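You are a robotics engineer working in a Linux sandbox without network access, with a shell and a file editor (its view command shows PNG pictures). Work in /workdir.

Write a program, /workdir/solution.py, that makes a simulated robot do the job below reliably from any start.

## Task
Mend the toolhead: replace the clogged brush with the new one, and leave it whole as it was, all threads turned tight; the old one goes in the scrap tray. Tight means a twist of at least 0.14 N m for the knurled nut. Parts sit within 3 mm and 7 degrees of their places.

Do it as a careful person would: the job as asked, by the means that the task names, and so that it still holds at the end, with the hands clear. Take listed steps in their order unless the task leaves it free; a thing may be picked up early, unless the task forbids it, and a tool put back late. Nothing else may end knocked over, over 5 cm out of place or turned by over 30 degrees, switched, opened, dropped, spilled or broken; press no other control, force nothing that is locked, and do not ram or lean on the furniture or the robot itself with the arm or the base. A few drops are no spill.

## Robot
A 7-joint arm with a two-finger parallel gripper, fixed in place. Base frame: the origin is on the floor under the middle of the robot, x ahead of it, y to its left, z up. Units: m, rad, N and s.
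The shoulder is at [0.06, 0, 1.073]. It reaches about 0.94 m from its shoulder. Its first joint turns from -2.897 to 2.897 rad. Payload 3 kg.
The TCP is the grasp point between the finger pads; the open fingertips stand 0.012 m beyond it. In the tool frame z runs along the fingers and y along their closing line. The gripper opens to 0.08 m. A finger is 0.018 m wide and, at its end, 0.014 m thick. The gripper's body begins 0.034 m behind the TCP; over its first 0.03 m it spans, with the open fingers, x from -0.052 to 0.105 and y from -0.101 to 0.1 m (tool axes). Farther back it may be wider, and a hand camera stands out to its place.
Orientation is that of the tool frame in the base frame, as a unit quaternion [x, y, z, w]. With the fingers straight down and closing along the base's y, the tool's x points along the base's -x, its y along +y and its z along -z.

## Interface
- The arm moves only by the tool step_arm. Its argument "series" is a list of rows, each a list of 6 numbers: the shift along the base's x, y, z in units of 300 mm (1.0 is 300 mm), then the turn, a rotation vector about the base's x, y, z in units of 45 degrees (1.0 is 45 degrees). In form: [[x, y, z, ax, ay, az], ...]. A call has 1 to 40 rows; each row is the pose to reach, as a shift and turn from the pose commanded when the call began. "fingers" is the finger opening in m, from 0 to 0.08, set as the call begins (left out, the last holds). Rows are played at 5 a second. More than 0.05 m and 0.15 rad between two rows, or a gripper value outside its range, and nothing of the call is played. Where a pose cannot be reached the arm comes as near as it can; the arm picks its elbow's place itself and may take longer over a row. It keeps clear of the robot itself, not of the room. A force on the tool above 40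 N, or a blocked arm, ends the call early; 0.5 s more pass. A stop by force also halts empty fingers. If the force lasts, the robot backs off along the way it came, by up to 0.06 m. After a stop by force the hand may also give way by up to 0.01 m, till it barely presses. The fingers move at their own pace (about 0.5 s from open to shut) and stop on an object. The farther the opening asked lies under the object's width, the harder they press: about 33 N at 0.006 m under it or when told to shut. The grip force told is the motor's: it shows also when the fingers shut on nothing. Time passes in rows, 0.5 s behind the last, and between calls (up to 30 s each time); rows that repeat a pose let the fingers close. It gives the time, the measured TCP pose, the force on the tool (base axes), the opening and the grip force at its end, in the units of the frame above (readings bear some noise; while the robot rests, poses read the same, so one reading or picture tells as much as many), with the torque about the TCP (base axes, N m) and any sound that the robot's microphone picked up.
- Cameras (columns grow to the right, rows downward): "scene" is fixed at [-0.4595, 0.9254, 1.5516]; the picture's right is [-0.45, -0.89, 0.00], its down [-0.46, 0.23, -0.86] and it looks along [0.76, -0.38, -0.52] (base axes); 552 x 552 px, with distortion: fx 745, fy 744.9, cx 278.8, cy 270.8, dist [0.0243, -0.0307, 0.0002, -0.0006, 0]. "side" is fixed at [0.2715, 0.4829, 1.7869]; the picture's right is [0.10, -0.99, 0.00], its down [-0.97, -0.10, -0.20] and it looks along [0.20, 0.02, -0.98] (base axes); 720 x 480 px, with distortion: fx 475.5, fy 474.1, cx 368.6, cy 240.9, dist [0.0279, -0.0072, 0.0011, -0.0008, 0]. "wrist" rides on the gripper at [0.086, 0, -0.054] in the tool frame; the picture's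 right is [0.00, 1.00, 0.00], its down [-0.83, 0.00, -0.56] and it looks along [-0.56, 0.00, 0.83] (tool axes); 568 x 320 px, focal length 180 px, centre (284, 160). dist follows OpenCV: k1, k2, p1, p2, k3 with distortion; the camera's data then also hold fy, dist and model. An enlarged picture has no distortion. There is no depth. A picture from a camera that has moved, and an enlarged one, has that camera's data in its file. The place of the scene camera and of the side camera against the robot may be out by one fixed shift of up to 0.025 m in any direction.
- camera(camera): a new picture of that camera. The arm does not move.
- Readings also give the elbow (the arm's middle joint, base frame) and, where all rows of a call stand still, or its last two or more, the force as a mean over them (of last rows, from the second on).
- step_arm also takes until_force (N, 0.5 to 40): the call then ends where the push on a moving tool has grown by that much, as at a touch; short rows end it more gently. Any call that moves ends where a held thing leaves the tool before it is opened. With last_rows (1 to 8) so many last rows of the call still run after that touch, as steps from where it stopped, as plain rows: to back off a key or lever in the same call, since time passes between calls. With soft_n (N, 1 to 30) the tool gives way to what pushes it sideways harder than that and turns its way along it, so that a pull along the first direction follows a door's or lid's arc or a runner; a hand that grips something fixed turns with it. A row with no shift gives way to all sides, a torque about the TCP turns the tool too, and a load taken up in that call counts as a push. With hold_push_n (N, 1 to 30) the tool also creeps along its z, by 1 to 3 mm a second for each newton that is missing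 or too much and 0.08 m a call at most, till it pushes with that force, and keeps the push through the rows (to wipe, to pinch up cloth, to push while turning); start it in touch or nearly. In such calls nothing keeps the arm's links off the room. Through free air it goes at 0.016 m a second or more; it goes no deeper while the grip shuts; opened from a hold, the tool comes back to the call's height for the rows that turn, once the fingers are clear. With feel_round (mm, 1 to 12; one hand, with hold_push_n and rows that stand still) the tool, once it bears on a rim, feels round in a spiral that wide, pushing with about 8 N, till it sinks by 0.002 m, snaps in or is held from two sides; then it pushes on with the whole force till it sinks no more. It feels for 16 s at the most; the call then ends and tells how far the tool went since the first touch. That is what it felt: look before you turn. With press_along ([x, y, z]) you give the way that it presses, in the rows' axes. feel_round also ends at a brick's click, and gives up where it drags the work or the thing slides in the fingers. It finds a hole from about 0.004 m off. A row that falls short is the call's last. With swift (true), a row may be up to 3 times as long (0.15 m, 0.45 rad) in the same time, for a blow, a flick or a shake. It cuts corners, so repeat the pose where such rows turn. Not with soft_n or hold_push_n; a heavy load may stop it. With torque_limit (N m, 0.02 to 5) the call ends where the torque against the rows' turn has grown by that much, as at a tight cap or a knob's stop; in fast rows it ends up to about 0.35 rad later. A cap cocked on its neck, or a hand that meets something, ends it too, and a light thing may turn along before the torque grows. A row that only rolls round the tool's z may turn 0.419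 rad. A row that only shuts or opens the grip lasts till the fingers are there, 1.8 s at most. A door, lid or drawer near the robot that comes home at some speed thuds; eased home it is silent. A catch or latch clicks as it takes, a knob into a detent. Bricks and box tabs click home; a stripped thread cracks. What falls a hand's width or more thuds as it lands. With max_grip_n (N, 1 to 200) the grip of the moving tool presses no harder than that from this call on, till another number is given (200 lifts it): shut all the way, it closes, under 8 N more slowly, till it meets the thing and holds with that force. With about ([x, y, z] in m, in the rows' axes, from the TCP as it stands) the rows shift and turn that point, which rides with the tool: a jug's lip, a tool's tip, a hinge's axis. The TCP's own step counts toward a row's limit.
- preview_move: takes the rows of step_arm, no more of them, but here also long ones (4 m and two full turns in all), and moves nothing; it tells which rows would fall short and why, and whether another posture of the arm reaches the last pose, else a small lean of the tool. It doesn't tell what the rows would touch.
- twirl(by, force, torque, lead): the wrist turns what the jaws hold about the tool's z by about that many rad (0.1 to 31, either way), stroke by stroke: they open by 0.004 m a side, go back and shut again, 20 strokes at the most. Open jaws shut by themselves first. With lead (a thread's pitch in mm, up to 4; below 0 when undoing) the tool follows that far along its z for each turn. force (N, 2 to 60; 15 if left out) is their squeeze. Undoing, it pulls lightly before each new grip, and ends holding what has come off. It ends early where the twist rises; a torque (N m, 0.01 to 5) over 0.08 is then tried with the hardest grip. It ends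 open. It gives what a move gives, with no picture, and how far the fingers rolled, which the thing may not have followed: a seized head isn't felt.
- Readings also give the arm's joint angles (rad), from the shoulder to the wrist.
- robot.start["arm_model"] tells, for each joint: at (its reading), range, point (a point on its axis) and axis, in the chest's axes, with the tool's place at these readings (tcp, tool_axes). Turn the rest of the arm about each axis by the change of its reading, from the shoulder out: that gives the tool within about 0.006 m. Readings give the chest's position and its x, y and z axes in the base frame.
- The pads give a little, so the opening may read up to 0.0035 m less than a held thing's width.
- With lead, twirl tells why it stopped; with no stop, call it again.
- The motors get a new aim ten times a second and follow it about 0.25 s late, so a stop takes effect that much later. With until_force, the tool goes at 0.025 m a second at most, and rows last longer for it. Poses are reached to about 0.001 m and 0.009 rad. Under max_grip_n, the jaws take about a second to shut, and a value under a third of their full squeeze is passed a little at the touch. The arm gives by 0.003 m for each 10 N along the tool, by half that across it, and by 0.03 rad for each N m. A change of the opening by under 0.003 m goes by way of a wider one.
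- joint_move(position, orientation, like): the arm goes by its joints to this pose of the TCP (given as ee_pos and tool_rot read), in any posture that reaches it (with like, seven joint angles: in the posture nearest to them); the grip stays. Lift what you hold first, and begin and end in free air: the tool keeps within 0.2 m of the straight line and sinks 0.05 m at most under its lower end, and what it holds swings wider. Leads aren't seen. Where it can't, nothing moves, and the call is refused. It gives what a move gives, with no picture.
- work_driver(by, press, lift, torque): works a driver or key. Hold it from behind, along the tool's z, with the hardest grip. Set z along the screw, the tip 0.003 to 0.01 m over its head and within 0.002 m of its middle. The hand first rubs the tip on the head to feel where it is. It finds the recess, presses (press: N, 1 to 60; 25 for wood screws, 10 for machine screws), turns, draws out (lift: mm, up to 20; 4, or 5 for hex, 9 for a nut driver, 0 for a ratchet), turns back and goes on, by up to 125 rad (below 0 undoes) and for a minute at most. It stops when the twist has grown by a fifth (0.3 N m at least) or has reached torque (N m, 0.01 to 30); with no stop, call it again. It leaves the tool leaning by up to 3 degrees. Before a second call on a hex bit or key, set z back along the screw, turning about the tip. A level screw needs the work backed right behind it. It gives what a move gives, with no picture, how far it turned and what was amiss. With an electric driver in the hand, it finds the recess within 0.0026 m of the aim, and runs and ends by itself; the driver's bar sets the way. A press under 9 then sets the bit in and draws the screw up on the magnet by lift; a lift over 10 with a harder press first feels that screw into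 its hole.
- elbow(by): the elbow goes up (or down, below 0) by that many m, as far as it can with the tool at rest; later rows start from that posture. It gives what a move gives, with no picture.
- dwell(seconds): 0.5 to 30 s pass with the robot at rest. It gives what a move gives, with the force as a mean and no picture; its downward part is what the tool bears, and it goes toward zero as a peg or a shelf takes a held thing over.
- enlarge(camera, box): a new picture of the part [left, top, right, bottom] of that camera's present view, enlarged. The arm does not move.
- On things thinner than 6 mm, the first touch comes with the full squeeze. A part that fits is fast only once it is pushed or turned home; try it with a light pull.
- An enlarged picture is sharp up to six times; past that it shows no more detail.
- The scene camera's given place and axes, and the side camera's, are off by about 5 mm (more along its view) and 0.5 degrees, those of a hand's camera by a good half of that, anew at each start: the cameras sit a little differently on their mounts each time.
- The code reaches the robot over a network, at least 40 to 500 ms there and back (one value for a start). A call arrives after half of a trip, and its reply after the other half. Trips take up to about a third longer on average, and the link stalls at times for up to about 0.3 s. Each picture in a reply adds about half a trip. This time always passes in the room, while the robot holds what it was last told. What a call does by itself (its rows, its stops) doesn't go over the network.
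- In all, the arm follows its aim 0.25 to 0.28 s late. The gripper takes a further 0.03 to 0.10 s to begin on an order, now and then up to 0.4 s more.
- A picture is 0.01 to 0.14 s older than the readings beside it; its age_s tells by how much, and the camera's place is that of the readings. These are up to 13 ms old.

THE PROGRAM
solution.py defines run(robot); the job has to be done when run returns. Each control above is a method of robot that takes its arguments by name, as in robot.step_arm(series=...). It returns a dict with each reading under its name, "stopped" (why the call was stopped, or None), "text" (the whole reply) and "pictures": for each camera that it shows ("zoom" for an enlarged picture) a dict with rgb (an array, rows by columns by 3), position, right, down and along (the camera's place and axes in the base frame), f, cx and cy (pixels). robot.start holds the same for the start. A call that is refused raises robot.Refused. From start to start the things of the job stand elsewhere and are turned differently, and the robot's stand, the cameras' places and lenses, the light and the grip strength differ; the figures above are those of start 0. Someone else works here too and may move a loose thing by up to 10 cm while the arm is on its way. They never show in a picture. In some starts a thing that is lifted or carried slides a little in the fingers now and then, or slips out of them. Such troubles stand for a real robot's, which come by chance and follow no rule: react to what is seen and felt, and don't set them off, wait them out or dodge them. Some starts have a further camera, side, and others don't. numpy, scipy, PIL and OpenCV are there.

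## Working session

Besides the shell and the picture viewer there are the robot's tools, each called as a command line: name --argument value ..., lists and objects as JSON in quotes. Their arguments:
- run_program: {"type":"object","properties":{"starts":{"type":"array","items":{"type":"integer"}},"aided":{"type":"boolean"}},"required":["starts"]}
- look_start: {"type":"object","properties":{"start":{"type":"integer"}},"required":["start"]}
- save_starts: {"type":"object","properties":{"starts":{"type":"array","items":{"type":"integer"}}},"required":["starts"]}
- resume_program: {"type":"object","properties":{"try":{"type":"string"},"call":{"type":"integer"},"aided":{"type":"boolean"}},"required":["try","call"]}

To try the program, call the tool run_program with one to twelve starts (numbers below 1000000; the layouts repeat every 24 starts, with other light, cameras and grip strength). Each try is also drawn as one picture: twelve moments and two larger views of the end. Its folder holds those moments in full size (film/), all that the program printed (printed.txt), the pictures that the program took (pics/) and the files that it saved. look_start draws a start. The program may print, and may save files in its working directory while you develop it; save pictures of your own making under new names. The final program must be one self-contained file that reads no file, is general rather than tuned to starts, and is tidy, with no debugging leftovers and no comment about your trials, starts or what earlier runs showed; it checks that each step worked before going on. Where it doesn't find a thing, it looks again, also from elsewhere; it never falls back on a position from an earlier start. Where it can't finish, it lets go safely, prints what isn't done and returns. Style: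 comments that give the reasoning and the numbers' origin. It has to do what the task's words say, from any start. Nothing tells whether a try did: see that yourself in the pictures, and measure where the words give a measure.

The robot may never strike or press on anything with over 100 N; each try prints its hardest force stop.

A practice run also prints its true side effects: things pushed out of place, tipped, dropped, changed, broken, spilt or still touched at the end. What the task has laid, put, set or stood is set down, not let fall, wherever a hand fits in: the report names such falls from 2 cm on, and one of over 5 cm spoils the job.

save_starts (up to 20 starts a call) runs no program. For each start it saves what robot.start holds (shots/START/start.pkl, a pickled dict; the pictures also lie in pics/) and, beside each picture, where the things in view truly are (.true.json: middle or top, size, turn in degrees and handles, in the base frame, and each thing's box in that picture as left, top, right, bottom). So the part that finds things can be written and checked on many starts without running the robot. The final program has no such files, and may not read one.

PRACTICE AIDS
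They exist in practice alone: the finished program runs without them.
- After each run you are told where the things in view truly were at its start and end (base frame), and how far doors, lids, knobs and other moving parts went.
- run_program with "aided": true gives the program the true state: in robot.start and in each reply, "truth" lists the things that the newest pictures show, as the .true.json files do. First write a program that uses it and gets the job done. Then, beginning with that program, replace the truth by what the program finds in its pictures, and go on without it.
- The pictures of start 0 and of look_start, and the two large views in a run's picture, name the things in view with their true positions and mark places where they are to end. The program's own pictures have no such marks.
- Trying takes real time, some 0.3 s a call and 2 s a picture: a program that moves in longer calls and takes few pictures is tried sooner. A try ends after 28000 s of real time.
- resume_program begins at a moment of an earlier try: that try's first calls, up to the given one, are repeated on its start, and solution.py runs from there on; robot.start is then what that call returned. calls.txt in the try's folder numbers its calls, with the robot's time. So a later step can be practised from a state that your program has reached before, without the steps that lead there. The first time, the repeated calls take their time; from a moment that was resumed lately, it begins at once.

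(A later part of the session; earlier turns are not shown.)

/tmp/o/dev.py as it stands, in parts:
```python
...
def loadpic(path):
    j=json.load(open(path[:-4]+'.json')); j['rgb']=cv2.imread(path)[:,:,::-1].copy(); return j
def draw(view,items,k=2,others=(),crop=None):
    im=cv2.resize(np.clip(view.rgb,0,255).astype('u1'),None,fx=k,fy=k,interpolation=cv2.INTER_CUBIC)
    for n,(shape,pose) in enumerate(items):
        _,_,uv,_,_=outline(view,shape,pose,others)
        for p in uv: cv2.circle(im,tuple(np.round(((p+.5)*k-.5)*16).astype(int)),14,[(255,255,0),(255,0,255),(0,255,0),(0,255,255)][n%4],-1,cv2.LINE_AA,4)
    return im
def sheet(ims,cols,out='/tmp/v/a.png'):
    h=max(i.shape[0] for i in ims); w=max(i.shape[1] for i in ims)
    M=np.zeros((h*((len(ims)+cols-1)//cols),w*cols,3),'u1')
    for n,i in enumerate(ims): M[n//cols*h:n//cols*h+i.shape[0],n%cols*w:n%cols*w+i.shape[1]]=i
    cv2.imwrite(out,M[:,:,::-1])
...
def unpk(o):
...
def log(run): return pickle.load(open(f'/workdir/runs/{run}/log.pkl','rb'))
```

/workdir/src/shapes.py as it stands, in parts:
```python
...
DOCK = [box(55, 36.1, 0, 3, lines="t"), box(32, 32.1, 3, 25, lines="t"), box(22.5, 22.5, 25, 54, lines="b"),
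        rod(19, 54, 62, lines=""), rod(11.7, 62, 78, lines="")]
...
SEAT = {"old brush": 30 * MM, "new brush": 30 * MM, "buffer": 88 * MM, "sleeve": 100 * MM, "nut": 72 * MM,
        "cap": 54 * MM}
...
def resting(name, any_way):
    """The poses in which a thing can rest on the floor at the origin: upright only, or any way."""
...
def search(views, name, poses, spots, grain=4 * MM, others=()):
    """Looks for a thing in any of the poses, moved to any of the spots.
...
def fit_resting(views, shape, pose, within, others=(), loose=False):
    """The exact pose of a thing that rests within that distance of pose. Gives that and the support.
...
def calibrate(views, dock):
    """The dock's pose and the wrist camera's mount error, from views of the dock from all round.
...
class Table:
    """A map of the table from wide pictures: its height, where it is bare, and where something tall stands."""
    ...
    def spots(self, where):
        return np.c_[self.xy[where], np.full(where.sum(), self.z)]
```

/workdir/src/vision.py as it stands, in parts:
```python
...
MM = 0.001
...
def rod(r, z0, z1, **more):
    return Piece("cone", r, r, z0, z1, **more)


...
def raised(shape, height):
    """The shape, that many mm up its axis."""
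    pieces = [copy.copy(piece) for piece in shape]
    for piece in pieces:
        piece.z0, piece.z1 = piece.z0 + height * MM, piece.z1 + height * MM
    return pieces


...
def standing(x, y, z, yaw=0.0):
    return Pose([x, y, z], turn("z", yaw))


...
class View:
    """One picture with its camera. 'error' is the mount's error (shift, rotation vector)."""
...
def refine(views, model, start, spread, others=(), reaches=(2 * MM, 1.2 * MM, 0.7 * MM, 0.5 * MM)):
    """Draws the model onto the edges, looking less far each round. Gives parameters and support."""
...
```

```bash
cd /workdir && sed -n 300,600p src/job.py; cat src/hooks.py
```

```text
            raise Trouble(f"the {name} does not get down")
        self.leave(pose, 12 * MM)

    def lay_handy(self):
        """Lays the held part on the table such that it can be stood up from there, even if it ends 0.2 rad off."""
        def drawback(pose):      # a grip that low costs 1 anywhere
            return max(self.raising_grip(self.name, pose.turned(off, pose.p))[0] for off in (0.2, -0.2)) - 1

        self.lay(self.parking, drawback)

    def recover(self, trouble):
        """Gets the hand clear after a trouble. What it still carries, it keeps."""
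        arm = self.arm
        if self.goal is not None and not isinstance(trouble, Slipped):
            self.shunned.append(self.goal)
        if self.load and isinstance(trouble, Slipped):
            self.lose(*self.load)
            arm.gripped, width = None, arm.gripped
            arm.load()
            arm.gripped = width
        if self.load and (not arm.gripped or arm.empty()):
            self.lose(*self.load)
            self.open(arm.pose * self.held)
        elif not self.load:
            arm.fingers(min(arm.opening + 0.015, 0.08))
        elif not self.comes_free():      # it has taken hold on the toolhead after all
            self.leave(self.seat(self.name))
        if "cap" in self.places or self.load:
            top = self.aloft(arm.stance)
            if arm.pose.p[2] < top[2]:
                arm.slide(top, force=8, stride=0.03)
        # The reach of each stance is reckoned with the elbow up.
        arm.call("elbow", by=0.2)


# ---------------------------------------------------------------------------------------------
# The job
# ---------------------------------------------------------------------------------------------

class Job(Handling):
    def __init__(self, robot):
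        super().__init__(robot)
        self.camera = robot.start["pictures"]["scene"]
        self.ready = False      # the table is mapped and the camera calibrated
        self.laid = False       # the old brush was set down in the tray, and did not just fall in
        self.tight = False      # the nut
        self.fast = False       # the cap
        self.checked = False    # the last look

    def look_round(self):
        self.survey(self.camera)
        self.measure_toolhead()
        self.ready = True

    def cap_off(self):
        self.grip("cap")
        # A straight pull would lift the whole toolhead; a small twist pops the cap, and it must rise meanwhile,
        # or it snaps on again. The first twist is toward the middle of the wrist's range.
        way = np.sign(self.yaws(self.arm.pose.p).mean() - self.arm.stance[3])
        if not any(self.comes_free(way * twist) for twist in (0.25, 0.5, -0.5)):
            self.let_go(self.seat("cap"))
            raise Trouble("the cap does not come off")
        self.lift()

    def nut_stance(self, yaw):
        """Upright over the nut, the palm 3 mm clear of the brush's tip; the fingertips then hold its top 5 mm."""
        return stance([*self.places["dock"].p[:2], self.brush_tip() - PALM + 3 * MM], yaw, 0)

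    def down_to_nut(self, yaw):
        self.approach(lambda: self.nut_stance(yaw))
        self.require("nut")
        self.descend(self.nut_stance(yaw), 0.05)

    def nut_off(self):
        """Undoes the nut in strokes over the wrist's whole range; its 22 rad take five.

        The toolhead hangs on it meanwhile, square in its dock, and sinks away as the thread ends.
        So the nut is never let go half off, where it would fall back askew and bind.
        """
        arm, yaws = self.arm, self.yaws(self.places["dock"].p)
        self.down_to_nut(yaws[1])
        for stroke in range(1, 9):
            self.shut("nut")
            if self.comes_free(yaws[-2] - yaws[1]):
                return self.lift()
            self.open(self.seat("nut").moved(THREAD * min(stroke / 5, 1) * UP))
            arm.move(self.nut_stance(yaws[1]))
            arm.settle(self.nut_stance(yaws[1]))
        raise Trouble("the nut does not come off")

    def rings_on(self):
        """Threads the held rings on the new brush, wherever that stands."""
        height = RING_SEATS[len(self.threaded("new brush"))]

        def foot():
            return self.places["new brush"].out(height * UP)

        self.approach(lambda: self.plan_upright([foot()], self.together("new brush")))
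        self.require("new brush")
        tip = self.places["new brush"].p[2] + BRUSH_LENGTH
        self.lower(foot(), tip, slack=8 * MM, tip=tip)
        self.leave(Pose(foot()))

    def into_tray(self):
        def drawback(pose):      # more than 33 degrees across the tray, it would lie on the rim
            return 0 if abs(askew(pose, self.places["tray"].yaw)) < 0.58 else np.inf

        try:
            self.lay(lambda: [self.places["tray"].out(FLOORS["tray"] * UP)], drawback, ("tray",))
        finally:
            self.laid = not self.load

    def mount(self, rise=0.0):
        """Lowers the held part onto or into the toolhead, till it rests that high over its seat. Gives that pose."""
        name = self.name
        self.approach(lambda: self.plan_upright([self.seat(name).p], self.together("dock")))
        self.measure("dock")
        pose = self.seat(name).moved(rise * UP)
        if name == "new brush":
            self.lower(pose.p, self.table.z + top_of(DOCK), slack=6 * MM)
        else:
            self.lower(pose.p, self.brush_tip(), tip=self.brush_tip() if name == "nut" else None)
        return pose

    def brush_in(self):
        self.leave(self.mount())

    def nut_on(self):
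        self.leave(self.mount(THREAD))

    def tighten(self):
        """Turns the nut down to 0.23 N m: well over the 0.14 asked for, and under the 0.3 at which the pads slip."""
        arm = self.arm
        self.down_to_nut(arm.bearing(self.places["dock"].p) + 0.8)
        for _ in range(6):
            stopped = arm.call("twirl", by=7.5, force=20, torque=0.23, lead=1.5)["stopped"] or ""
            if stopped:
                break
            arm.settle(self.nut_stance(arm.stance[3]))
        arm.fingers(0.055)
        arm.move(self.aloft(arm.stance), pace=0.015)
        if not self.identify("nut", self.seat("nut"), self.two_views("nut", self.seat("nut"))):
            self.lose("nut")
            raise Trouble("the nut is not on the toolhead")
        # A nut that binds askew gives the twist too, but stands high.
        if self.places["nut"].p[2] - self.seat("nut").p[2] > THREAD / 2:
            self.nut_off()
            raise Trouble("the nut did not run down its thread")
        if "rose to the torque" not in stopped:
            raise Trouble("the nut is not tight yet")
        self.tight = True

    def cap_on(self):
        pose = self.mount()
        # Held aslant it would swing under the push, so it is then gripped anew.
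        if abs(self.lean()) > 0.6:
            self.leave(pose)
        self.press_cap()

    def press_cap(self):
        """Pushes the cap home, no harder than it needs, and tries it with a light pull."""
        arm = self.arm
        if not self.load:
            self.grip("cap")
        for force in (14, 22, 32):
            rows = [[0, 0, -k * MM, 0, 0, 0] for k in range(2, 27, 2)]
            if not arm.play(rows, until_force=force):
                arm.play(-np.array(rows))
            if not self.comes_free():
                self.leave(self.seat("cap"))
                self.fast = True
                return
            arm.slide(at_height(arm.stance, arm.pose.p[2] - 0.012))
        raise Trouble("the cap does not hold")

    def last_look(self):
        """Someone may have moved the tray or the brush in it meanwhile."""
        self.travel(self.lookout(self.places["tray"].p, 0.0))
        self.glance(self.arm.view())
        self.require("tray", 8 * MM)
        self.require("old brush", 12 * MM)
        self.checked = True

    def scrapped(self):
        pose = self.places.get("old brush")
        return self.laid and pose is not None and self.over("tray", pose.out(np.outer([0, BRUSH_LENGTH], UP))).all()

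    def missing(self):
        """The parts that the toolhead still lacks, in the order in which they go on."""
        brush = self.on_head("new brush")
        rings = self.threaded("new brush") if brush else []
        there = {"new brush": brush, "buffer": rings[:1] == RINGS[:1], "sleeve": rings == RINGS,
                 "nut": self.tight, "cap": self.fast}
        return [name for name in there if not there[name]]

    def where_to(self):
        """The step that puts the held part where it has to go now."""
        name = self.name
        if name == "old brush":
            return self.into_tray
        if not self.can_stand():
            return self.lay_handy
        if name == "new brush":
            return self.brush_in
        if name in RINGS and name not in self.lost:
            rings = self.threaded("new brush") + list(self.load)
            if rings == RINGS[:len(rings)] and not is_level(self.places["new brush"]):
                return self.rings_on
        elif name == self.missing()[0] and name not in self.lost:
            return self.nut_on if name == "nut" else self.cap_on
        return self.park

    def next_step(self):
        """The step that the state of things calls for, so the work goes on from wherever a trouble left it."""
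        if not self.ready:
            return self.look_round
        if self.lost and self.name not in self.lost:
            return partial(self.find, next(name for name in SHAPES if name in self.lost))
        if self.load:
            return self.where_to()
        part = next(iter(self.missing()), None)
        if part not in (None, "cap") and self.on_head("cap"):
            return self.cap_off
        if part not in (None, "cap", "nut") and self.on_head("nut"):
            return self.nut_off
        # The rings go straight from the old brush onto the new one, and ride on that into the toolhead.
        for brush in BRUSHES:
            rings = self.threaded(brush)
            if rings and (brush == "old brush" or rings != RINGS[:len(rings)]):
                return partial(self.take, "buffer" if "sleeve" in self.riders("buffer") else rings[-1])
        if not self.scrapped():
            return partial(self.take, "old brush")
        if part is None:
            return None if self.checked else self.last_look
        if part in ("nut", "cap") and self.on_head(part):
            return self.tighten if part == "nut" else self.press_cap
        return partial(self.take, part)

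    def work(self):
        """Does step after step. A whole job has 17; the rest is for second tries."""
        troubles = 0
        for _ in range(70):
            step, self.goal = self.next_step(), None
            if step is None:
                return
            try:
                step()
            except Trouble as trouble:
                print("Trouble:", trouble)
                troubles += 1
                if troubles > 14:
                    break
                with suppress(Trouble):
                    self.recover(trouble)
        raise Hopeless("too many tries")

    def withdraw(self):
        """Sets down what the hand still holds, on a bare spot or else where it is, and gets clear."""
        arm = self.arm
        with suppress(Trouble):
            if self.load:
                (self.park if self.can_stand() else self.lay_handy)()
        with suppress(Trouble):
            if self.load:
                arm.slide(at_height(arm.stance, self.table.z), stride=0.02)
                self.let_go(arm.pose * self.held)
        with suppress(Trouble):
            arm.slide(at_height(arm.stance, arm.pose.p[2] + 0.04), force=8, stride=0.04)

    def undone(self):
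        if not self.ready:
            return ["all of the job"]
        return ([] if self.scrapped() else ["the old brush is not in the tray"]) + [
            f"the {name} is not fitted" for name in self.missing()]


def run(robot):
    job = Job(robot)
    try:
        job.work()
    except Hopeless as reason:
        print("Stopping:", reason)
    job.withdraw()
    undone = job.undone()
    print("Not done: " + "; ".join(undone) if undone else "The toolhead is mended, and the old brush is in the tray.")


# ======================= DEV HOOKS =======================
import pickle, time, traceback, sys, os
np.set_printoptions(precision=4, suppress=True, linewidth=220)
LOG = []; SHEET = []; TRUTH = {}; LAST = {}; STATE = {'step': None, 'count': {}}
NAMES = {'cap':'storage cap','nut':'knurled nut','old brush':'clogged brush','new brush':'new brush','block':'brush block','tray':'scrap tray','dock':'toolhead body','buffer':'rubber buffer','sleeve':'brass sleeve'}
class Spy:
    def __init__(s, robot): s._r = robot; s.start = robot.start; s.Refused = robot.Refused; s.n = 0; s.t = 0; s.drop = None; s.pos = None
    def __getattr__(s, name):
        f = getattr(s._r, name)
        def g(**k):
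            if s.drop and name == 'step_arm' and s.pos is not None:
                hit = [i for i, row in enumerate(k['series']) if s.drop({'ee_pos': s.pos + .3 * np.array(row[:3])})]
                if hit: k['series'] = k['series'][:hit[0] + 1]
            r = f(**k); s.n += 1; s.t = r.get('t', s.t); s.pos = np.array(r['ee_pos']) if 'ee_pos' in r else s.pos
            if name == 'elbow': print('   #%d elbow' % s.n, r.get('elbow'), r.get('joint angles'), r.get('stopped'))
            for t in r.get('truth') or []:
                if 'centre' in t or t['name'] not in TRUTH or 'centre' not in TRUTH[t['name']]: TRUTH[t['name']] = t
            st = r.get('stopped'); extra = {q: r[q] for q in r if q in ('heard', 'fingers rolled', 'strokes') or q.startswith('out of')}
            if st or extra or name in ('twirl', 'dwell'):
                print('   #%d %s p=%s w=%.4f/%s F=%s' % (s.n, name, r.get('ee_pos'), r.get('grip_width', 0), r.get('grip_force'), r.get('mean force', r.get('ft_force'))), (st or '').replace('the force on the tool changed by as much as was asked', 'TOUCH').split('; the commanded')[0][:150], extra or '')
            if s.drop and name == 'step_arm' and s.drop(r):
                s.drop = None; print('   #%d INJECTED DROP at' % s.n, r['ee_pos'])
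                s._r.step_arm(series=[[0] * 6] * 3, fingers=min(r['grip_width'] + .012, .08)); s.n += 1
                r = s._r.step_arm(series=[[0] * 6] * 3, fingers=0); s.n += 1; r['stopped'] = 'the held thing left the tool'
            return r
        return g
_vinit = View.__init__
def _vi(s, picture, opening, error):
    _vinit(s, picture, opening, error); s.src = ({k: picture[k] for k in ('rgb', 'position', 'right', 'down', 'along', 'f', 'cx', 'cy')}, opening); s.no = SPY.n
View.__init__ = _vi
def _draw(view, shape, pose, tag, others=()):
    im = np.clip(view.rgb, 0, 255).astype('u1').copy()
    if pose is not None:
        for p in outline(view, shape, pose, others)[2]: cv2.circle(im, tuple(np.round(p * 16).astype(int)), 8, (255, 255, 0), -1, cv2.LINE_AA, 4)
    cv2.putText(im, '%d %s' % (view.no, tag), (3, 16), 0, .55, (255, 255, 255), 1, cv2.LINE_AA); SHEET.append(im)
def _terr(name, pose):
    t = TRUTH.get(NAMES[name])
    if not t or 'centre' not in t: return ''
    mid = {'dock': .043}.get(name, top_of(SHAPES[name]) / 2)
    return 'err %s tilt %.0f/%s' % (((pose.out([0, 0, mid]) - t['centre']) * 1e3).round(1), np.degrees(np.arccos(np.clip(pose.axis[2], -1, 1))), t.get('tilt'))
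_fh, _rc = fit_held, ring_colour
def fit_held(view, shape, held):
    r = _fh(view, shape, held); LAST['held'] = (view, shape, held, r); return r
def ring_colour(*a):
    r = _rc(*a); LAST.setdefault('rc', []).append(r); return r
def _pk(o):
    if isinstance(o, View): return ('view', o.src[0], o.src[1], o.camera.p, o.camera.R, o.no)
    if isinstance(o, Pose): return ('pose', o.p, o.R)
    if isinstance(o, Piece): return ('piece', o.__dict__)
    if isinstance(o, (list, tuple)): return [_pk(x) for x in o]
    if isinstance(o, dict): return {k: _pk(v) for k, v in o.items()}
    return o
def _wrap(cls, name, after):
    f = getattr(cls, name)
    def g(s, *a, **k):
        r = f(s, *a, **k); after(s, r, *a, **k); return r
    g.__name__ = name; setattr(cls, name, g)
_accept = Scene.accept
def accept(s, parts, views, P, sup):
    name = next(iter(parts)); old = s.places[name]; LAST['rc'] = []; others = s.in_hand() + s.bodies(parts)
    r = _accept(s, parts, views, P, sup)
    print('  #%d %s %s %s sup %.2f %s d=%s' % (SPY.n, 'measure' if len(views) == 1 else 'locate', name, 'ok' if r else 'NO', sup, np.round(LAST['rc'], 2) if LAST['rc'] else '', ((P.p - old.p) * 1e3).round(1)), _terr(name, P))
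    for v in views: _draw(v, s.shape_of(parts), P, '%s %.2f' % (name, sup), others)
    LOG.append(('measure', name, _pk((views, old, P, sup, others, parts)), dict(TRUTH))); return r
Scene.accept = accept
def _a_held(s, r):
    view, shape, held, (P, sup) = LAST['held']
    sw = lambda h: np.arctan2(h.axis[0], -h.axis[2])
    print('  #%d held %s sup %.2f dfoot=%s swing %.3f side %.3f' % (SPY.n, s.name, sup, ((P.p - held.p) * 1e3).round(1), sw(P) - sw(held), P.axis[1]), _terr(s.name, view.tool * P))
    _draw(view, shape, view.tool * P, 'held %s %.2f' % (s.name, sup)); LOG.append(('held', s.name, _pk(LAST['held']), dict(TRUTH)))
_view = Arm.view
def _v(s, points=None):
    v = _view(s, points); LAST['view'] = v; return v
Arm.view = _v
def _a_glance(s, r, view):
    errs = {n: _terr(n, p) for n, p in s.places.items() if n in ('block', 'tray', 'cap', 'nut')}
    off = {n: e for n, e in errs.items() if e and np.abs(np.array(e[5:e.index(']')].split(), float)[:2]).max() > 5}
    if r or off: print('  #%d glance moved=%s' % (SPY.n, r), off)
    LOG.append(('glance', None, _pk((view, s.places, s.in_hand())), dict(TRUTH)))
def _a_floor(s, r, name, views, around, radius, grain):
    print('  #%d on_floor %s r=%.3f' % (SPY.n, name, radius), [(middle_of(SHAPES[name], p).round(3).tolist(), _terr(name, p)) for p in r[:4]])
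    for v in views[-2:]: _draw(v, SHAPES[name], r[0] if r else None, 'floor ' + name)
    LOG.append(('floor', name, _pk((views, s.places, s.lost, around, radius, grain)), dict(TRUTH)))
def _a_posts(s, r, name, views):
    print('  #%d on_posts %s' % (SPY.n, name), [(middle_of(SHAPES[name], p).round(3).tolist(), _terr(name, p)) for p in r[:4]])
    LOG.append(('posts', name, _pk((views, s.places, s.lost)), dict(TRUTH)))
def _a_approach(s, r, *a): print('  #%d at %s yaw %.0f (rel %.0f) tilt %.0f slack %.3f' % (SPY.n, r[:3], np.degrees(r[3]), np.degrees(r[3] - s.arm.bearing(r)), np.degrees(r[4]), s.arm.slack(r)))
def _a_lower(s, r, foot, *a, **k): print('  #%d lowered %s off' % (SPY.n, s.name), (((s.arm.pose * s.held).p - foot) * 1e3).round(1))
def _a_shut(s, r, name, *a): print('  #%d shut %s w %.4f' % (SPY.n, list(s.load), s.arm.opening), s.held.p, s.held.axis.round(2))
def _a_head(s, r): print('  error', (s.arm.error * 1e3).round(1), {n: (p.p.round(4), _terr(n, p)) for n, p in s.places.items() if n in ('dock', 'tray', 'block', 'new brush')}); LOG.append(('table', None, _pk((s.table.views, s.table.z, s.arm.shoulder, s.places)), dict(TRUTH)))
_best = Scene.best
def best(s, stances, *a):
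    r = _best(s, stances, *a)
    if r[1] is not None and r[0] > 1 and len(stances) > 2: print('     best cost %.1f' % r[0], r[1])
    return r
Scene.best = best
for _n, _f in (('measure_held', _a_held), ('glance', _a_glance), ('on_floor', _a_floor), ('on_posts', _a_posts), ('approach', _a_approach), ('lower', _a_lower), ('shut', _a_shut), ('measure_toolhead', _a_head)): _wrap(Job, _n, _f)
_next = Job.next_step
def next_step(s):
    step = _next(s)
    label = 'end' if step is None else step.func.__name__ + ' ' + step.args[0] if isinstance(step, partial) else step.__name__ + (' ' + s.name if s.load and step.__name__ in ('park', 'lay_handy') else '')
    print('== %s call %d t %.0f real %.0f cpu %.0f' % (label, SPY.n, SPY.t, time.time() - T0, time.process_time()), 'lost %s' % s.lost if s.lost else '')
    STATE['count'][label] = STATE['count'].get(label, 0) + 1; STATE.setdefault('steps', []).append(label)
    SPY.drop = None
    for lab, nth, cond in PLAN:
        if lab == label and nth == STATE['count'][label]: SPY.drop = partial(cond, s, s.arm.pose.p.copy())
    return step
Job.next_step = next_step
def moved(d):       # drop once the hand has gone that far sideways with its load
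    return lambda s, p0, r: bool(s.load) and np.hypot(*(np.array(r['ee_pos']) - p0)[:2]) > d
def lifted(d):      # drop once the load is that high over where it was gripped
    def f(s, p0, r):
        if not s.load: return False
        return r['ee_pos'][2] - LAST.setdefault(('z', id(f)), s.arm.pose.p[2]) > d
    return f
def at_once(s, p0, r): return bool(s.load)
PLANS = {96: [('cap_on', 1, moved(.03))], 99: [('park cap', 1, moved(.2))], 100: [('cap_on', 1, moved(.04))], 101: [('park nut', 1, moved(.09))],
         102: [('nut_on', 1, moved(.04))], 103: [('nut_on', 1, moved(.06))], 104: [('rings_on', 1, moved(.12))], 105: [('brush_in', 1, moved(.07))],
         106: [('into_tray', 1, moved(.1))], 107: [('park cap', 1, moved(.22))], 121: [('park nut', 1, moved(.1))], 122: [('rings_on', 1, moved(.09))]}
FORCE = {96: .45, 99: .45, 101: .9, 102: 1.4, 103: .45, 105: .9, 106: .9, 121: 1.4}
_plan_grip = Handling.plan_grip
def plan_grip(s, name):
    pose, skew = s.places[name], FORCE.get(STATE['key'])
    if skew and is_level(pose) and STATE['count'].get('take ' + name, 0) <= STATE.setdefault('forced', STATE['count'].get('take ' + name, 0)):
        r = first_easy(s.lying_grip(name, pose, tilt, [skew, -skew, np.pi + skew, np.pi - skew], s.together(name)) for tilt in ((0.8, 0.5, 0) if STATE['key'] % 2 else (0, .5)))
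        print('     forced askew', r)
        if r is not None: return r
    return _plan_grip(s, name)
Handling.plan_grip = plan_grip
PLAN = []
_run = run
def run(robot):
    global SPY, T0, PLAN
    SPY = Spy(robot); T0 = time.time()
    out = sys.stdout; sys.stdout = open('log.txt', 'w', buffering=1); last = 'END'
    key = int(os.getcwd().split('start')[-1].split('_')[0]); PLAN = PLANS.get(key, []); STATE['key'] = key
    print('key', key, PLAN and [p[:2] for p in PLAN])
    try: _run(SPY)
    except Exception as e:
        traceback.print_exc(file=sys.stdout); last = 'EXC %r' % e
        try:
            print('FAILED at call', SPY.n); SPY.dwell(seconds=2)
            for c in ('wrist', 'scene'): SPY.camera(camera=c)
        except Exception: pass
    print('truth', {n: (t.get('centre'), t.get('tilt')) for n, t in TRUTH.items()}); print('real', time.time() - T0)
    sys.stdout.close(); sys.stdout = out
    print(last[:200], '|', ' | '.join(l.strip()[:90] for l in open('log.txt') if l.startswith(('Trouble', 'Stopping', 'Not done', 'The toolhead')))[:700])
    pickle.dump(LOG, open('log.pkl', 'wb'))
    if SHEET:
        SHEET.extend([SHEET[0] * 0] * (-len(SHEET) % 4))
        for j in range(0, len(SHEET), 16):
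            cv2.imwrite('sheet%d.jpg' % (j // 16), np.vstack([np.hstack(SHEET[i:i + 4]) for i in range(j, min(j + 16, len(SHEET)), 4)])[:, :, ::-1])
```

```bash
cd /workdir && head -30 runs/032_start105/log.txt | cut -c1-400; ls runs/032_start105 runs/032_start105/pics | head -60; cat dev.py; for r in runs/03[12]*; do echo $r $(grep -h "^  error" $r/log.txt | cut -c1-170); done
```

```text
key 105 [('brush_in', 1)]
== look_round call 0 t 0 real 0 cpu 1 
  error [ -1.9   0.8   2.6   0.9   4.8 -10.4] {'dock': (array([0.5097, 0.4368, 0.7465]), 'err [ 0.7 -1.2  6.5] tilt 0/0'), 'tray': (array([0.7345, 0.1787, 0.7465]), 'err [-3.5  5.7  5.6] tilt 0/0'), 'block': (array([0.3418, 0.6047, 0.7465]), 'err [-0.2 -4.3  6.5] tilt 0/0'), 'new brush': (array([0.3649, 0.5784, 0.7505]), 'err [-0.1 -3.6  6. ] tilt 0/0')}
== cap_off call 20 t 51 real 110 cpu 21 
  #23 glance moved=False {'tray': 'err [-3.5  5.7  5.6] tilt 0/0'}
  #23 at [0.5097 0.4368 0.8785] yaw 179 (rel 135) tilt 0 slack 0.176
  #24 measure cap ok sup 0.41  d=[ 6.3 -0.2 -0. ] err [ 7.1 -1.5  5.9] tilt 0/0
  #32 shut ['cap'] w 0.0424 [0.     0.     0.0779] [-0.  0. -1.]
   #33 step_arm p=[0.5164, 0.4351, 0.8848] w=0.0424/36.1 F=[-0.7, 0.2, -0.9]  {'heard': 'pop'}
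   #35 dwell p=[0.5165, 0.4354, 0.888] w=0.0424/36.0 F=[0.04, -0.04, -0.41]  
== park cap call 40 t 86 real 153 cpu 22 
  #42 glance moved=False {'tray': 'err [-3.5  5.7  5.6] tilt 0/0'}
  #42 at [0.1752 0.7349 0.8244] yaw 166 (rel 85) tilt -0 slack 0.058
  #43 held cap sup 0.83 dfoot=[-7.  -0.8  5.5] swing 0.006 side 0.006 err [ 1.1 -0.4  0.6] tilt 1/1
  #48 held cap sup 0.80 dfoot=[-0.1 -0.   0. ] swing -0.000 side 0.006 err [ 1.1 -0.3  0.6] tilt 0/0
   #52 step_arm p=[0.1815, 0.7323, 0.8242] w=0.0424/36.0 F=[-0.7, 0.1, 1.2] stopped in row 1: TOUCH 
   #53 step_arm p=[0.1814, 0.7323, 0.8242] w=0.0424/35.8 F=[-0.1, -0.8, 0.8] stopped in row 1: TOUCH 
  #53 lowered cap off [-0.2  0.1 -5.7]
  #56 measure cap ok sup 0.35  d=[ 3.4 -2.1 -0. ] err [ 3.5 -1.2  6.9] tilt 0/0
== nut_off call 56 t 116 real 198 cpu 24 
  #60 glance moved=False {'tray': 'err [-3.5  5.7  5.6] tilt 0/0'}
  #60 at [0.5097 0.4368 0.8695] yaw -41 (rel -85) tilt 0 slack 0.176
  #61 measure nut ok sup 0.60  d=[-3.   2.8 -0. ] err [-2.3  1.5  6.4] tilt 0/0
Trouble: the fingers missed the nut
   #73 elbow [0.1705, 0.1652, 1.3343] [1.138, 0.41, -0.398, 1.895, 0.211, 0.876, 1.346] None
   #73 elbow p=[0.5099, 0.4374, 0.9416] w=0.0213/0.1 F=[0.0, -0.2, 0.3]  {'out of reach, approached as far as the arm can': 'row 1'}
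== find nut call 73 t 148 real 227 cpu 26 lost ['nut']
  #77 glance moved=False {'tray': 'err [-3.5  5.7  5.6] tilt 0/0'}
  #79 glance moved=False {'tray': 'err [-3.5  5.7  5.6] tilt 0/0', 'block': 'err [-1.8 -5.7  6.5] tilt 0/0'}
  #79 on_posts nut [([0.51, 0.437, 0.84], 'err [ 0.7 -1.2  6.5] tilt 0/0')]
runs/032_start105:
calls.txt
film
film.png
log.pkl
log.txt
pics
printed.txt
sheet0.jpg
sheet1.jpg
sheet2.jpg
solution.py

runs/032_start105/pics:
000_scene.json
000_scene.png
000_side.json
000_side.png
000_wrist.json
000_wrist.png
003_wrist.json
003_wrist.png
006_wrist.json
006_wrist.png
008_wrist.json
008_wrist.png
011_zoom.json
011_zoom.png
013_zoom.json
013_zoom.png
016_zoom.json
016_zoom.png
018_zoom.json
018_zoom.png
021_zoom.json
021_zoom.png
024_zoom.json
024_zoom.png
025_wrist.json
025_wrist.png
029_wrist.json
029_wrist.png
030_zoom.json
030_zoom.png
053_wrist.json
053_wrist.png
054_zoom.json
054_zoom.png
061_zoom.json
061_zoom.png
071_zoom.json
071_zoom.png
076_wrist.json
076_wrist.png
077_zoom.json
077_zoom.png
096_wrist.json
096_wrist.png
099_wrist.json
099_wrist.png
import pickle,sys,numpy as np,cv2,json
sys.path.insert(0,'/workdir/src')
from vision import *
np.set_printoptions(precision=4, suppress=True, linewidth=200)
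def data(s): return pickle.load(open(f'/workdir/runs/017_start{s}/data.pkl','rb'))
def loadpic(path):
    j=json.load(open(path[:-4]+'.json')); j['rgb']=cv2.imread(path)[:,:,::-1].copy(); return j
def draw(view,items,k=2,others=(),crop=None):
    im=cv2.resize(np.clip(view.rgb,0,255).astype('u1'),None,fx=k,fy=k,interpolation=cv2.INTER_CUBIC)
    for n,(shape,pose) in enumerate(items):
        _,_,uv,_,_=outline(view,shape,pose,others)
        for p in uv: cv2.circle(im,tuple(np.round(((p+.5)*k-.5)*16).astype(int)),14,[(255,255,0),(255,0,255),(0,255,0),(0,255,255)][n%4],-1,cv2.LINE_AA,4)
    return im
def sheet(ims,cols,out='/tmp/v/a.png'):
    h=max(i.shape[0] for i in ims); w=max(i.shape[1] for i in ims)
    M=np.zeros((h*((len(ims)+cols-1)//cols),w*cols,3),'u1')
    for n,i in enumerate(ims): M[n//cols*h:n//cols*h+i.shape[0],n%cols*w:n%cols*w+i.shape[1]]=i
    cv2.imwrite(out,M[:,:,::-1])
exec(open('/workdir/src/shapes.py').read())
def unpk(o):
    if isinstance(o,tuple) and o and isinstance(o[0],str):
        if o[0]=='view':
            v=View(o[1],o[2],np.zeros(6)); v.camera=Pose(o[3],o[4]); v.no=o[5]; return v
        if o[0]=='pose': return Pose(o[1],o[2])
        if o[0]=='piece': p=rod(1,0,1); p.__dict__.update(o[1]); return p
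    if isinstance(o,list): return [unpk(x) for x in o]
    if isinstance(o,dict): return {k:unpk(v) for k,v in o.items()}
    return o
def log(run): return pickle.load(open(f'/workdir/runs/{run}/log.pkl','rb'))
runs/031_start72 error [ 1.7 0.7 -6.4 -5. 2.9 -0.6] {'dock': (array([0.4746, 0.4743, 0.7401]), 'err [0.6 0.3 0.1] tilt 0/0'), 'tray': (array([0.7548, 0.3973, 0.7401]), 'err [ 0.8 3.
runs/031_start75 error [-1. 0.9 -5.3 1.1 -2.3 1.3] {'dock': (array([0.4742, 0.4735, 0.7397]), 'err [ 0.2 -0.5 -0.3] tilt 0/0'), 'tray': (array([0.5428, 0.291 , 0.7397]), 'err [-1.2
runs/031_start76 error [-2.7 -2.1 -4.4 1.7 8.3 6. ] {'dock': (array([0.5804, 0.5806, 0.7407]), 'err [0.4 0.6 0.7] tilt 0/0'), 'tray': (array([0.7756, 0.4371, 0.7407]), 'err [-0.4 3.
runs/031_start77 error [-0.9 -1.5 -8. -4.8 5.4 3. ] {'dock': (array([0.5098, 0.5806, 0.7398]), 'err [ 0.8 0.6 -0.2] tilt 0/0'), 'tray': (array([0.7039, 0.3567, 0.7398]), 'err [ 0.9
runs/031_start78 error [-1.4 -2.8 -3.7 2.4 1.3 6.3] {'dock': (array([0.5452, 0.6155, 0.7401]), 'err [1.2 0.5 0.1] tilt 0/0'), 'tray': (array([0.6179, 0.3904, 0.7401]), 'err [-2.1 0.
runs/031_start79 error [ 1.5 -2. 1.5 0.2 2. -2.2] {'dock': (array([0.5797, 0.5082, 0.7404]), 'err [-0.3 -0.8 0.4] tilt 0/0'), 'tray': (array([0.7407, 0.3286, 0.7404]), 'err [-2.3
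runs/031_start80 error [ 3.7 -0.2 -0.2 1. -0.4 8.7] {'dock': (array([0.4737, 0.4731, 0.7404]), 'err [-0.3 -0.9 0.4] tilt 0/0'), 'tray': (array([0.6348, 0.3381, 0.7404]), 'err [ 0.8
runs/031_start81 error [-1.5 0.3 0.7 -2.3 4.9 -1. ] {'dock': (array([0.5095, 0.4389, 0.7396]), 'err [ 0.5 0.9 -0.4] tilt 0/0'), 'tray': (array([0.7376, 0.1745, 0.7396]), 'err [-0.4
runs/031_start82 error [ 1.9 -0.2 -2.7 4.2 -5.9 -0.9] {'dock': (array([0.438 , 0.4374, 0.7396]), 'err [ 0. -0.6 -0.4] tilt 0/0'), 'tray': (array([0.6728, 0.3203, 0.7396]), 'err [ 0.8
runs/031_start83 error [ 2.9 -2.9 -4.8 -6.9 -1.9 -0.4] {'dock': (array([0.544 , 0.5444, 0.7392]), 'err [-0. 0.4 -0.8] tilt 0/0'), 'tray': (array([0.7925, 0.3383, 0.7392]), 'err [-0.5
runs/031_start97 error [-2.4 0.4 -7. -0.3 3.9 0.9] {'dock': (array([0.4746, 0.6151, 0.7401]), 'err [0.6 0.1 0.1] tilt 0/0'), 'tray': (array([0.6961, 0.4271, 0.7401]), 'err [ 1.1 2.
runs/031_start98 error [ 2.3 -0.2 -2. 0.6 1.8 5.5] {'dock': (array([0.4389, 0.5088, 0.7406]), 'err [ 0.9 -0.2 0.6] tilt 0/0'), 'tray': (array([0.5576, 0.3846, 0.7406]), 'err [-1.4
runs/032_start100 error [-0.7 0.7 0.3 3. 0.2 2.5] {'dock': (array([0.5806, 0.5805, 0.7402]), 'err [0.6 0.5 0.2] tilt 0/0'), 'tray': (array([0.7779, 0.4363, 0.7402]), 'err [ 1.9 2.
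runs/032_start101 error [-0.5 1.1 1.3 0.5 -3.4 3.4] {'dock': (array([0.5093, 0.5797, 0.7403]), 'err [ 0.3 -0.3 0.3] tilt 0/0'), 'tray': (array([0.7018, 0.3555, 0.7403]), 'err [-1.2
runs/032_start102 error [ 3.5 -4.1 -6.8 -2.5 0.1 5.5] {'dock': (array([0.5449, 0.6148, 0.7396]), 'err [ 0.9 -0.2 -0.4] tilt 0/0'), 'tray': (array([0.6186, 0.3898, 0.7396]), 'err [-1.4
runs/032_start103 error [-0.7 -0.6 -3.9 1.1 1.8 -6.6] {'dock': (array([0.5801, 0.5091, 0.7405]), 'err [0.1 0.1 0.5] tilt 0/0'), 'tray': (array([0.74 , 0.3306, 0.7405]), 'err [-3. 0.
runs/032_start104 error [ 1.9 -1. 4.7 5.3 -1.5 -0.4] {'dock': (array([0.474 , 0.4732, 0.7395]), 'err [ 0. -0.8 -0.5] tilt 0/0'), 'tray': (array([0.6353, 0.3387, 0.7395]), 'err [ 1.3
runs/032_start105 error [ -1.9 0.8 2.6 0.9 4.8 -10.4] {'dock': (array([0.5097, 0.4368, 0.7465]), 'err [ 0.7 -1.2 6.5] tilt 0/0'), 'tray': (array([0.7345, 0.1787, 0.7465]), 'err
runs/032_start106 error [-3.3 -3.4 0.5 1. -1.7 4.5] {'dock': (array([0.4379, 0.4377, 0.7395]), 'err [-0.1 -0.3 -0.5] tilt 0/0'), 'tray': (array([0.6697, 0.3221, 0.7395]), 'err [-2.3
runs/032_start107 error [-0.6 -1.7 -3.3 -3.5 1.1 -0.5] {'dock': (array([0.5449, 0.545 , 0.7399]), 'err [ 0.9 1. -0.1] tilt 0/0'), 'tray': (array([0.7916, 0.338 , 0.7399]), 'err [-1.4
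runs/032_start121 error [ 1.5 2.4 3.2 -1.4 2.3 4.3] {'dock': (array([0.4747, 0.6144, 0.7398]), 'err [ 0.7 -0.6 -0.2] tilt 0/0'), 'tray': (array([0.6964, 0.4252, 0.7398]), 'err [ 1.4
runs/032_start122 error [-2.4 -2.6 -2.9 1.5 -1.3 -1.2] {'dock': (array([0.4385, 0.5091, 0.7394]), 'err [ 0.5 0.1 -0.6] tilt 0/0'), 'tray': (array([0.5578, 0.3818, 0.7394]), 'err [-1.2
runs/032_start96 error [ 0.2 -1.5 -9.4 -8. 4.4 4.2] {'dock': (array([0.4738, 0.4741, 0.7387]), 'err [-0.2 0.1 -1.3] tilt 0/0'), 'tray': (array([0.7539, 0.397 , 0.7387]), 'err [-0.1
runs/032_start99 error [-2.6 -1.5 -0.4 -0.7 3.8 1.5] {'dock': (array([0.474 , 0.4739, 0.7401]), 'err [-0. -0.1 0.1] tilt 0/0'), 'tray': (array([0.5421, 0.2899, 0.7401]), 'err [-1.9
```

```bash
cd /workdir && cat runs/032_start105/pics/011_zoom.json; cat > /tmp/c1.py <<'E'
import sys; sys.path.insert(0,'/workdir')
from dev import *
import glob
class Trouble(Exception): pass
run='032_start105'
fs=sorted(glob.glob(f'/workdir/runs/{run}/pics/*_zoom.png'))[:6]
L=log(run); tab=[l for l in L if l[0]=='table'][0]
T=tab[3]['toolhead body']; print(T)
views=[View(loadpic(f),0.08,np.zeros(6)) for f in fs]
tv,z,sh,places=unpk(tab[2])
dock=places['dock']
shape = DOCK + raised([rod(22.5, 0, 109, lines="")], SEAT["cap"] / MM)
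ims=[]
for zz in (0.733,0.743,0.753):
  d=standing(*dock.p[:2],zz,dock.yaw)
  for view in views:
    view.camera=view.given
    pose,_=fit_resting([view],shape,d,14*MM)
    x,fit=refine([view],lambda x:(shape,standing(*x),None),[*pose.p,pose.yaw],[5*MM]*3+[.05])
    print(zz,x,round(fit,2))
    if zz==0.743: ims.append(draw(view,[(shape,standing(*x))],k=1))
  r=calibrate(views,d); print('->',r[0].p,r[1]*1e3,r[2])
sheet(ims,3)
E
python3 /tmp/c1.py
```

```text
{"position": [0.4455, 0.3714, 1.1461], "right": [-0.6926, 0.7214, 0.0023], "down": [0.5996, 0.5738, 0.5579], "along": [0.4011, 0.3878, -0.8299], "f": 846.6, "cx": 288.7, "cy": 494.1, "age_s": 0.041}{'name': 'toolhead body', 'centre': [0.509, 0.438, 0.783], 'size': [0.044, 0.044, 0.07], 'yaw': -45.0, 'tilt': 0, 'foot_top_z': [0.748, 0.818]}
0.733 [0.5074 0.438  0.7412 2.3538] 0.99
0.733 [0.5093 0.4397 0.7359 2.3389] 0.77
0.733 [0.5082 0.4361 0.7421 2.3535] 0.97
0.733 [0.5108 0.4367 0.7365 2.3562] 0.89
0.733 [0.5093 0.4378 0.7377 2.3423] 0.79
0.733 [0.511  0.4372 0.736  2.3551] 0.93
-> [0.5095 0.4379 0.7399] [-1.0664  1.5135  2.9956  3.6724  1.1987 -5.6339] 0.9743649612114278
0.743 [0.5081 0.4386 0.7415 2.354 ] 0.89
0.743 [0.5079 0.4395 0.7427 2.3546] 0.98
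0.743 [0.5082 0.436  0.7423 2.3535] 0.97
0.743 [0.5114 0.4364 0.7424 2.3544] 1.0
0.743 [0.5093 0.4373 0.7434 2.3541] 0.99
0.743 [0.5106 0.4375 0.7419 2.3548] 0.98
-> [0.5095 0.4379 0.7399] [-1.0685  1.5305  2.996   3.7123  1.1955 -5.6039] 0.9743504754887339
0.753 [0.5073 0.438  0.7418 2.3538] 0.99
0.753 [0.5079 0.4395 0.7431 2.3549] 0.99
0.753 [0.5082 0.436  0.7425 2.3536] 0.97
0.753 [0.5114 0.4364 0.7426 2.3544] 1.0
0.753 [0.5096 0.4368 0.7501 2.3537] 0.84
0.753 [0.5102 0.4379 0.7474 2.3548] 0.77
-> [0.5095 0.4379 0.7399] [-1.068   1.5126  2.996   3.6711  1.2036 -5.6384] 0.974352187042136
```

```bash
cd /workdir && cat > /tmp/c1.py <<'E'
import sys; sys.path.insert(0,'/workdir')
from dev import *
import glob
class Trouble(Exception): pass
run='032_start105'
fs=sorted(glob.glob(f'/workdir/runs/{run}/pics/*_zoom.png'))[:6]
L=log(run); tab=[l for l in L if l[0]=='table'][0]
T=tab[3]['toolhead body']; print(T)
views=[View(loadpic(f),0.08,np.zeros(6)) for f in fs]
tv,z,sh,places=unpk(tab[2])
for v in tv: v.camera=v.given
table=Table(tv[:3],sh); print('rough z',table.z)
islands = table.top & (table.to_clutter < 0.012) & ndimage.binary_dilation(table.bare, iterations=16)
pose=search(tv[:3],'dock',resting('dock',False),table.spots(islands),table.CELL)[0]
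d=fit_resting(tv[:3],DOCK,pose,8*MM)[0]; print(d.p,d.yaw)
shape = DOCK + raised([rod(22.5, 0, 109, lines="")], SEAT["cap"] / MM)
ims=[]
for view in views:
    view.camera=view.given
    pose,_=fit_resting([view],shape,d,14*MM)
    x,fit=refine([view],lambda x:(shape,standing(*x),None),[*pose.p,pose.yaw],[5*MM]*3+[.05])
    print(x,round(fit,2))
    ims.append(draw(view,[(shape,standing(*x))],k=1))
r=calibrate(views,d); print('->',r[0].p,r[1]*1e3,r[2])
sheet(ims,3)
E
python3 /tmp/c1.py
```

```text
{'name': 'toolhead body', 'centre': [0.509, 0.438, 0.783], 'size': [0.044, 0.044, 0.07], 'yaw': -45.0, 'tilt': 0, 'foot_top_z': [0.748, 0.818]}
rough z 0.7631000000000001
[0.5066 0.4307 0.7631] 2.359061695666404
[0.5074 0.4354 0.7553 2.3548] 0.68
[0.5056 0.4399 0.758  2.3544] 0.73
[0.508  0.4334 0.7581 2.3544] 0.69
[0.5168 0.4379 0.7602 2.3534] 0.57
[0.5103 0.4358 0.7608 2.3542] 0.68
[0.5123 0.4356 0.762  2.3545] 0.64
-> [0.5097 0.4368 0.7465] [ -1.9281   0.7607   2.6189   0.852    4.7783 -10.4243] 0.683621966211658
```

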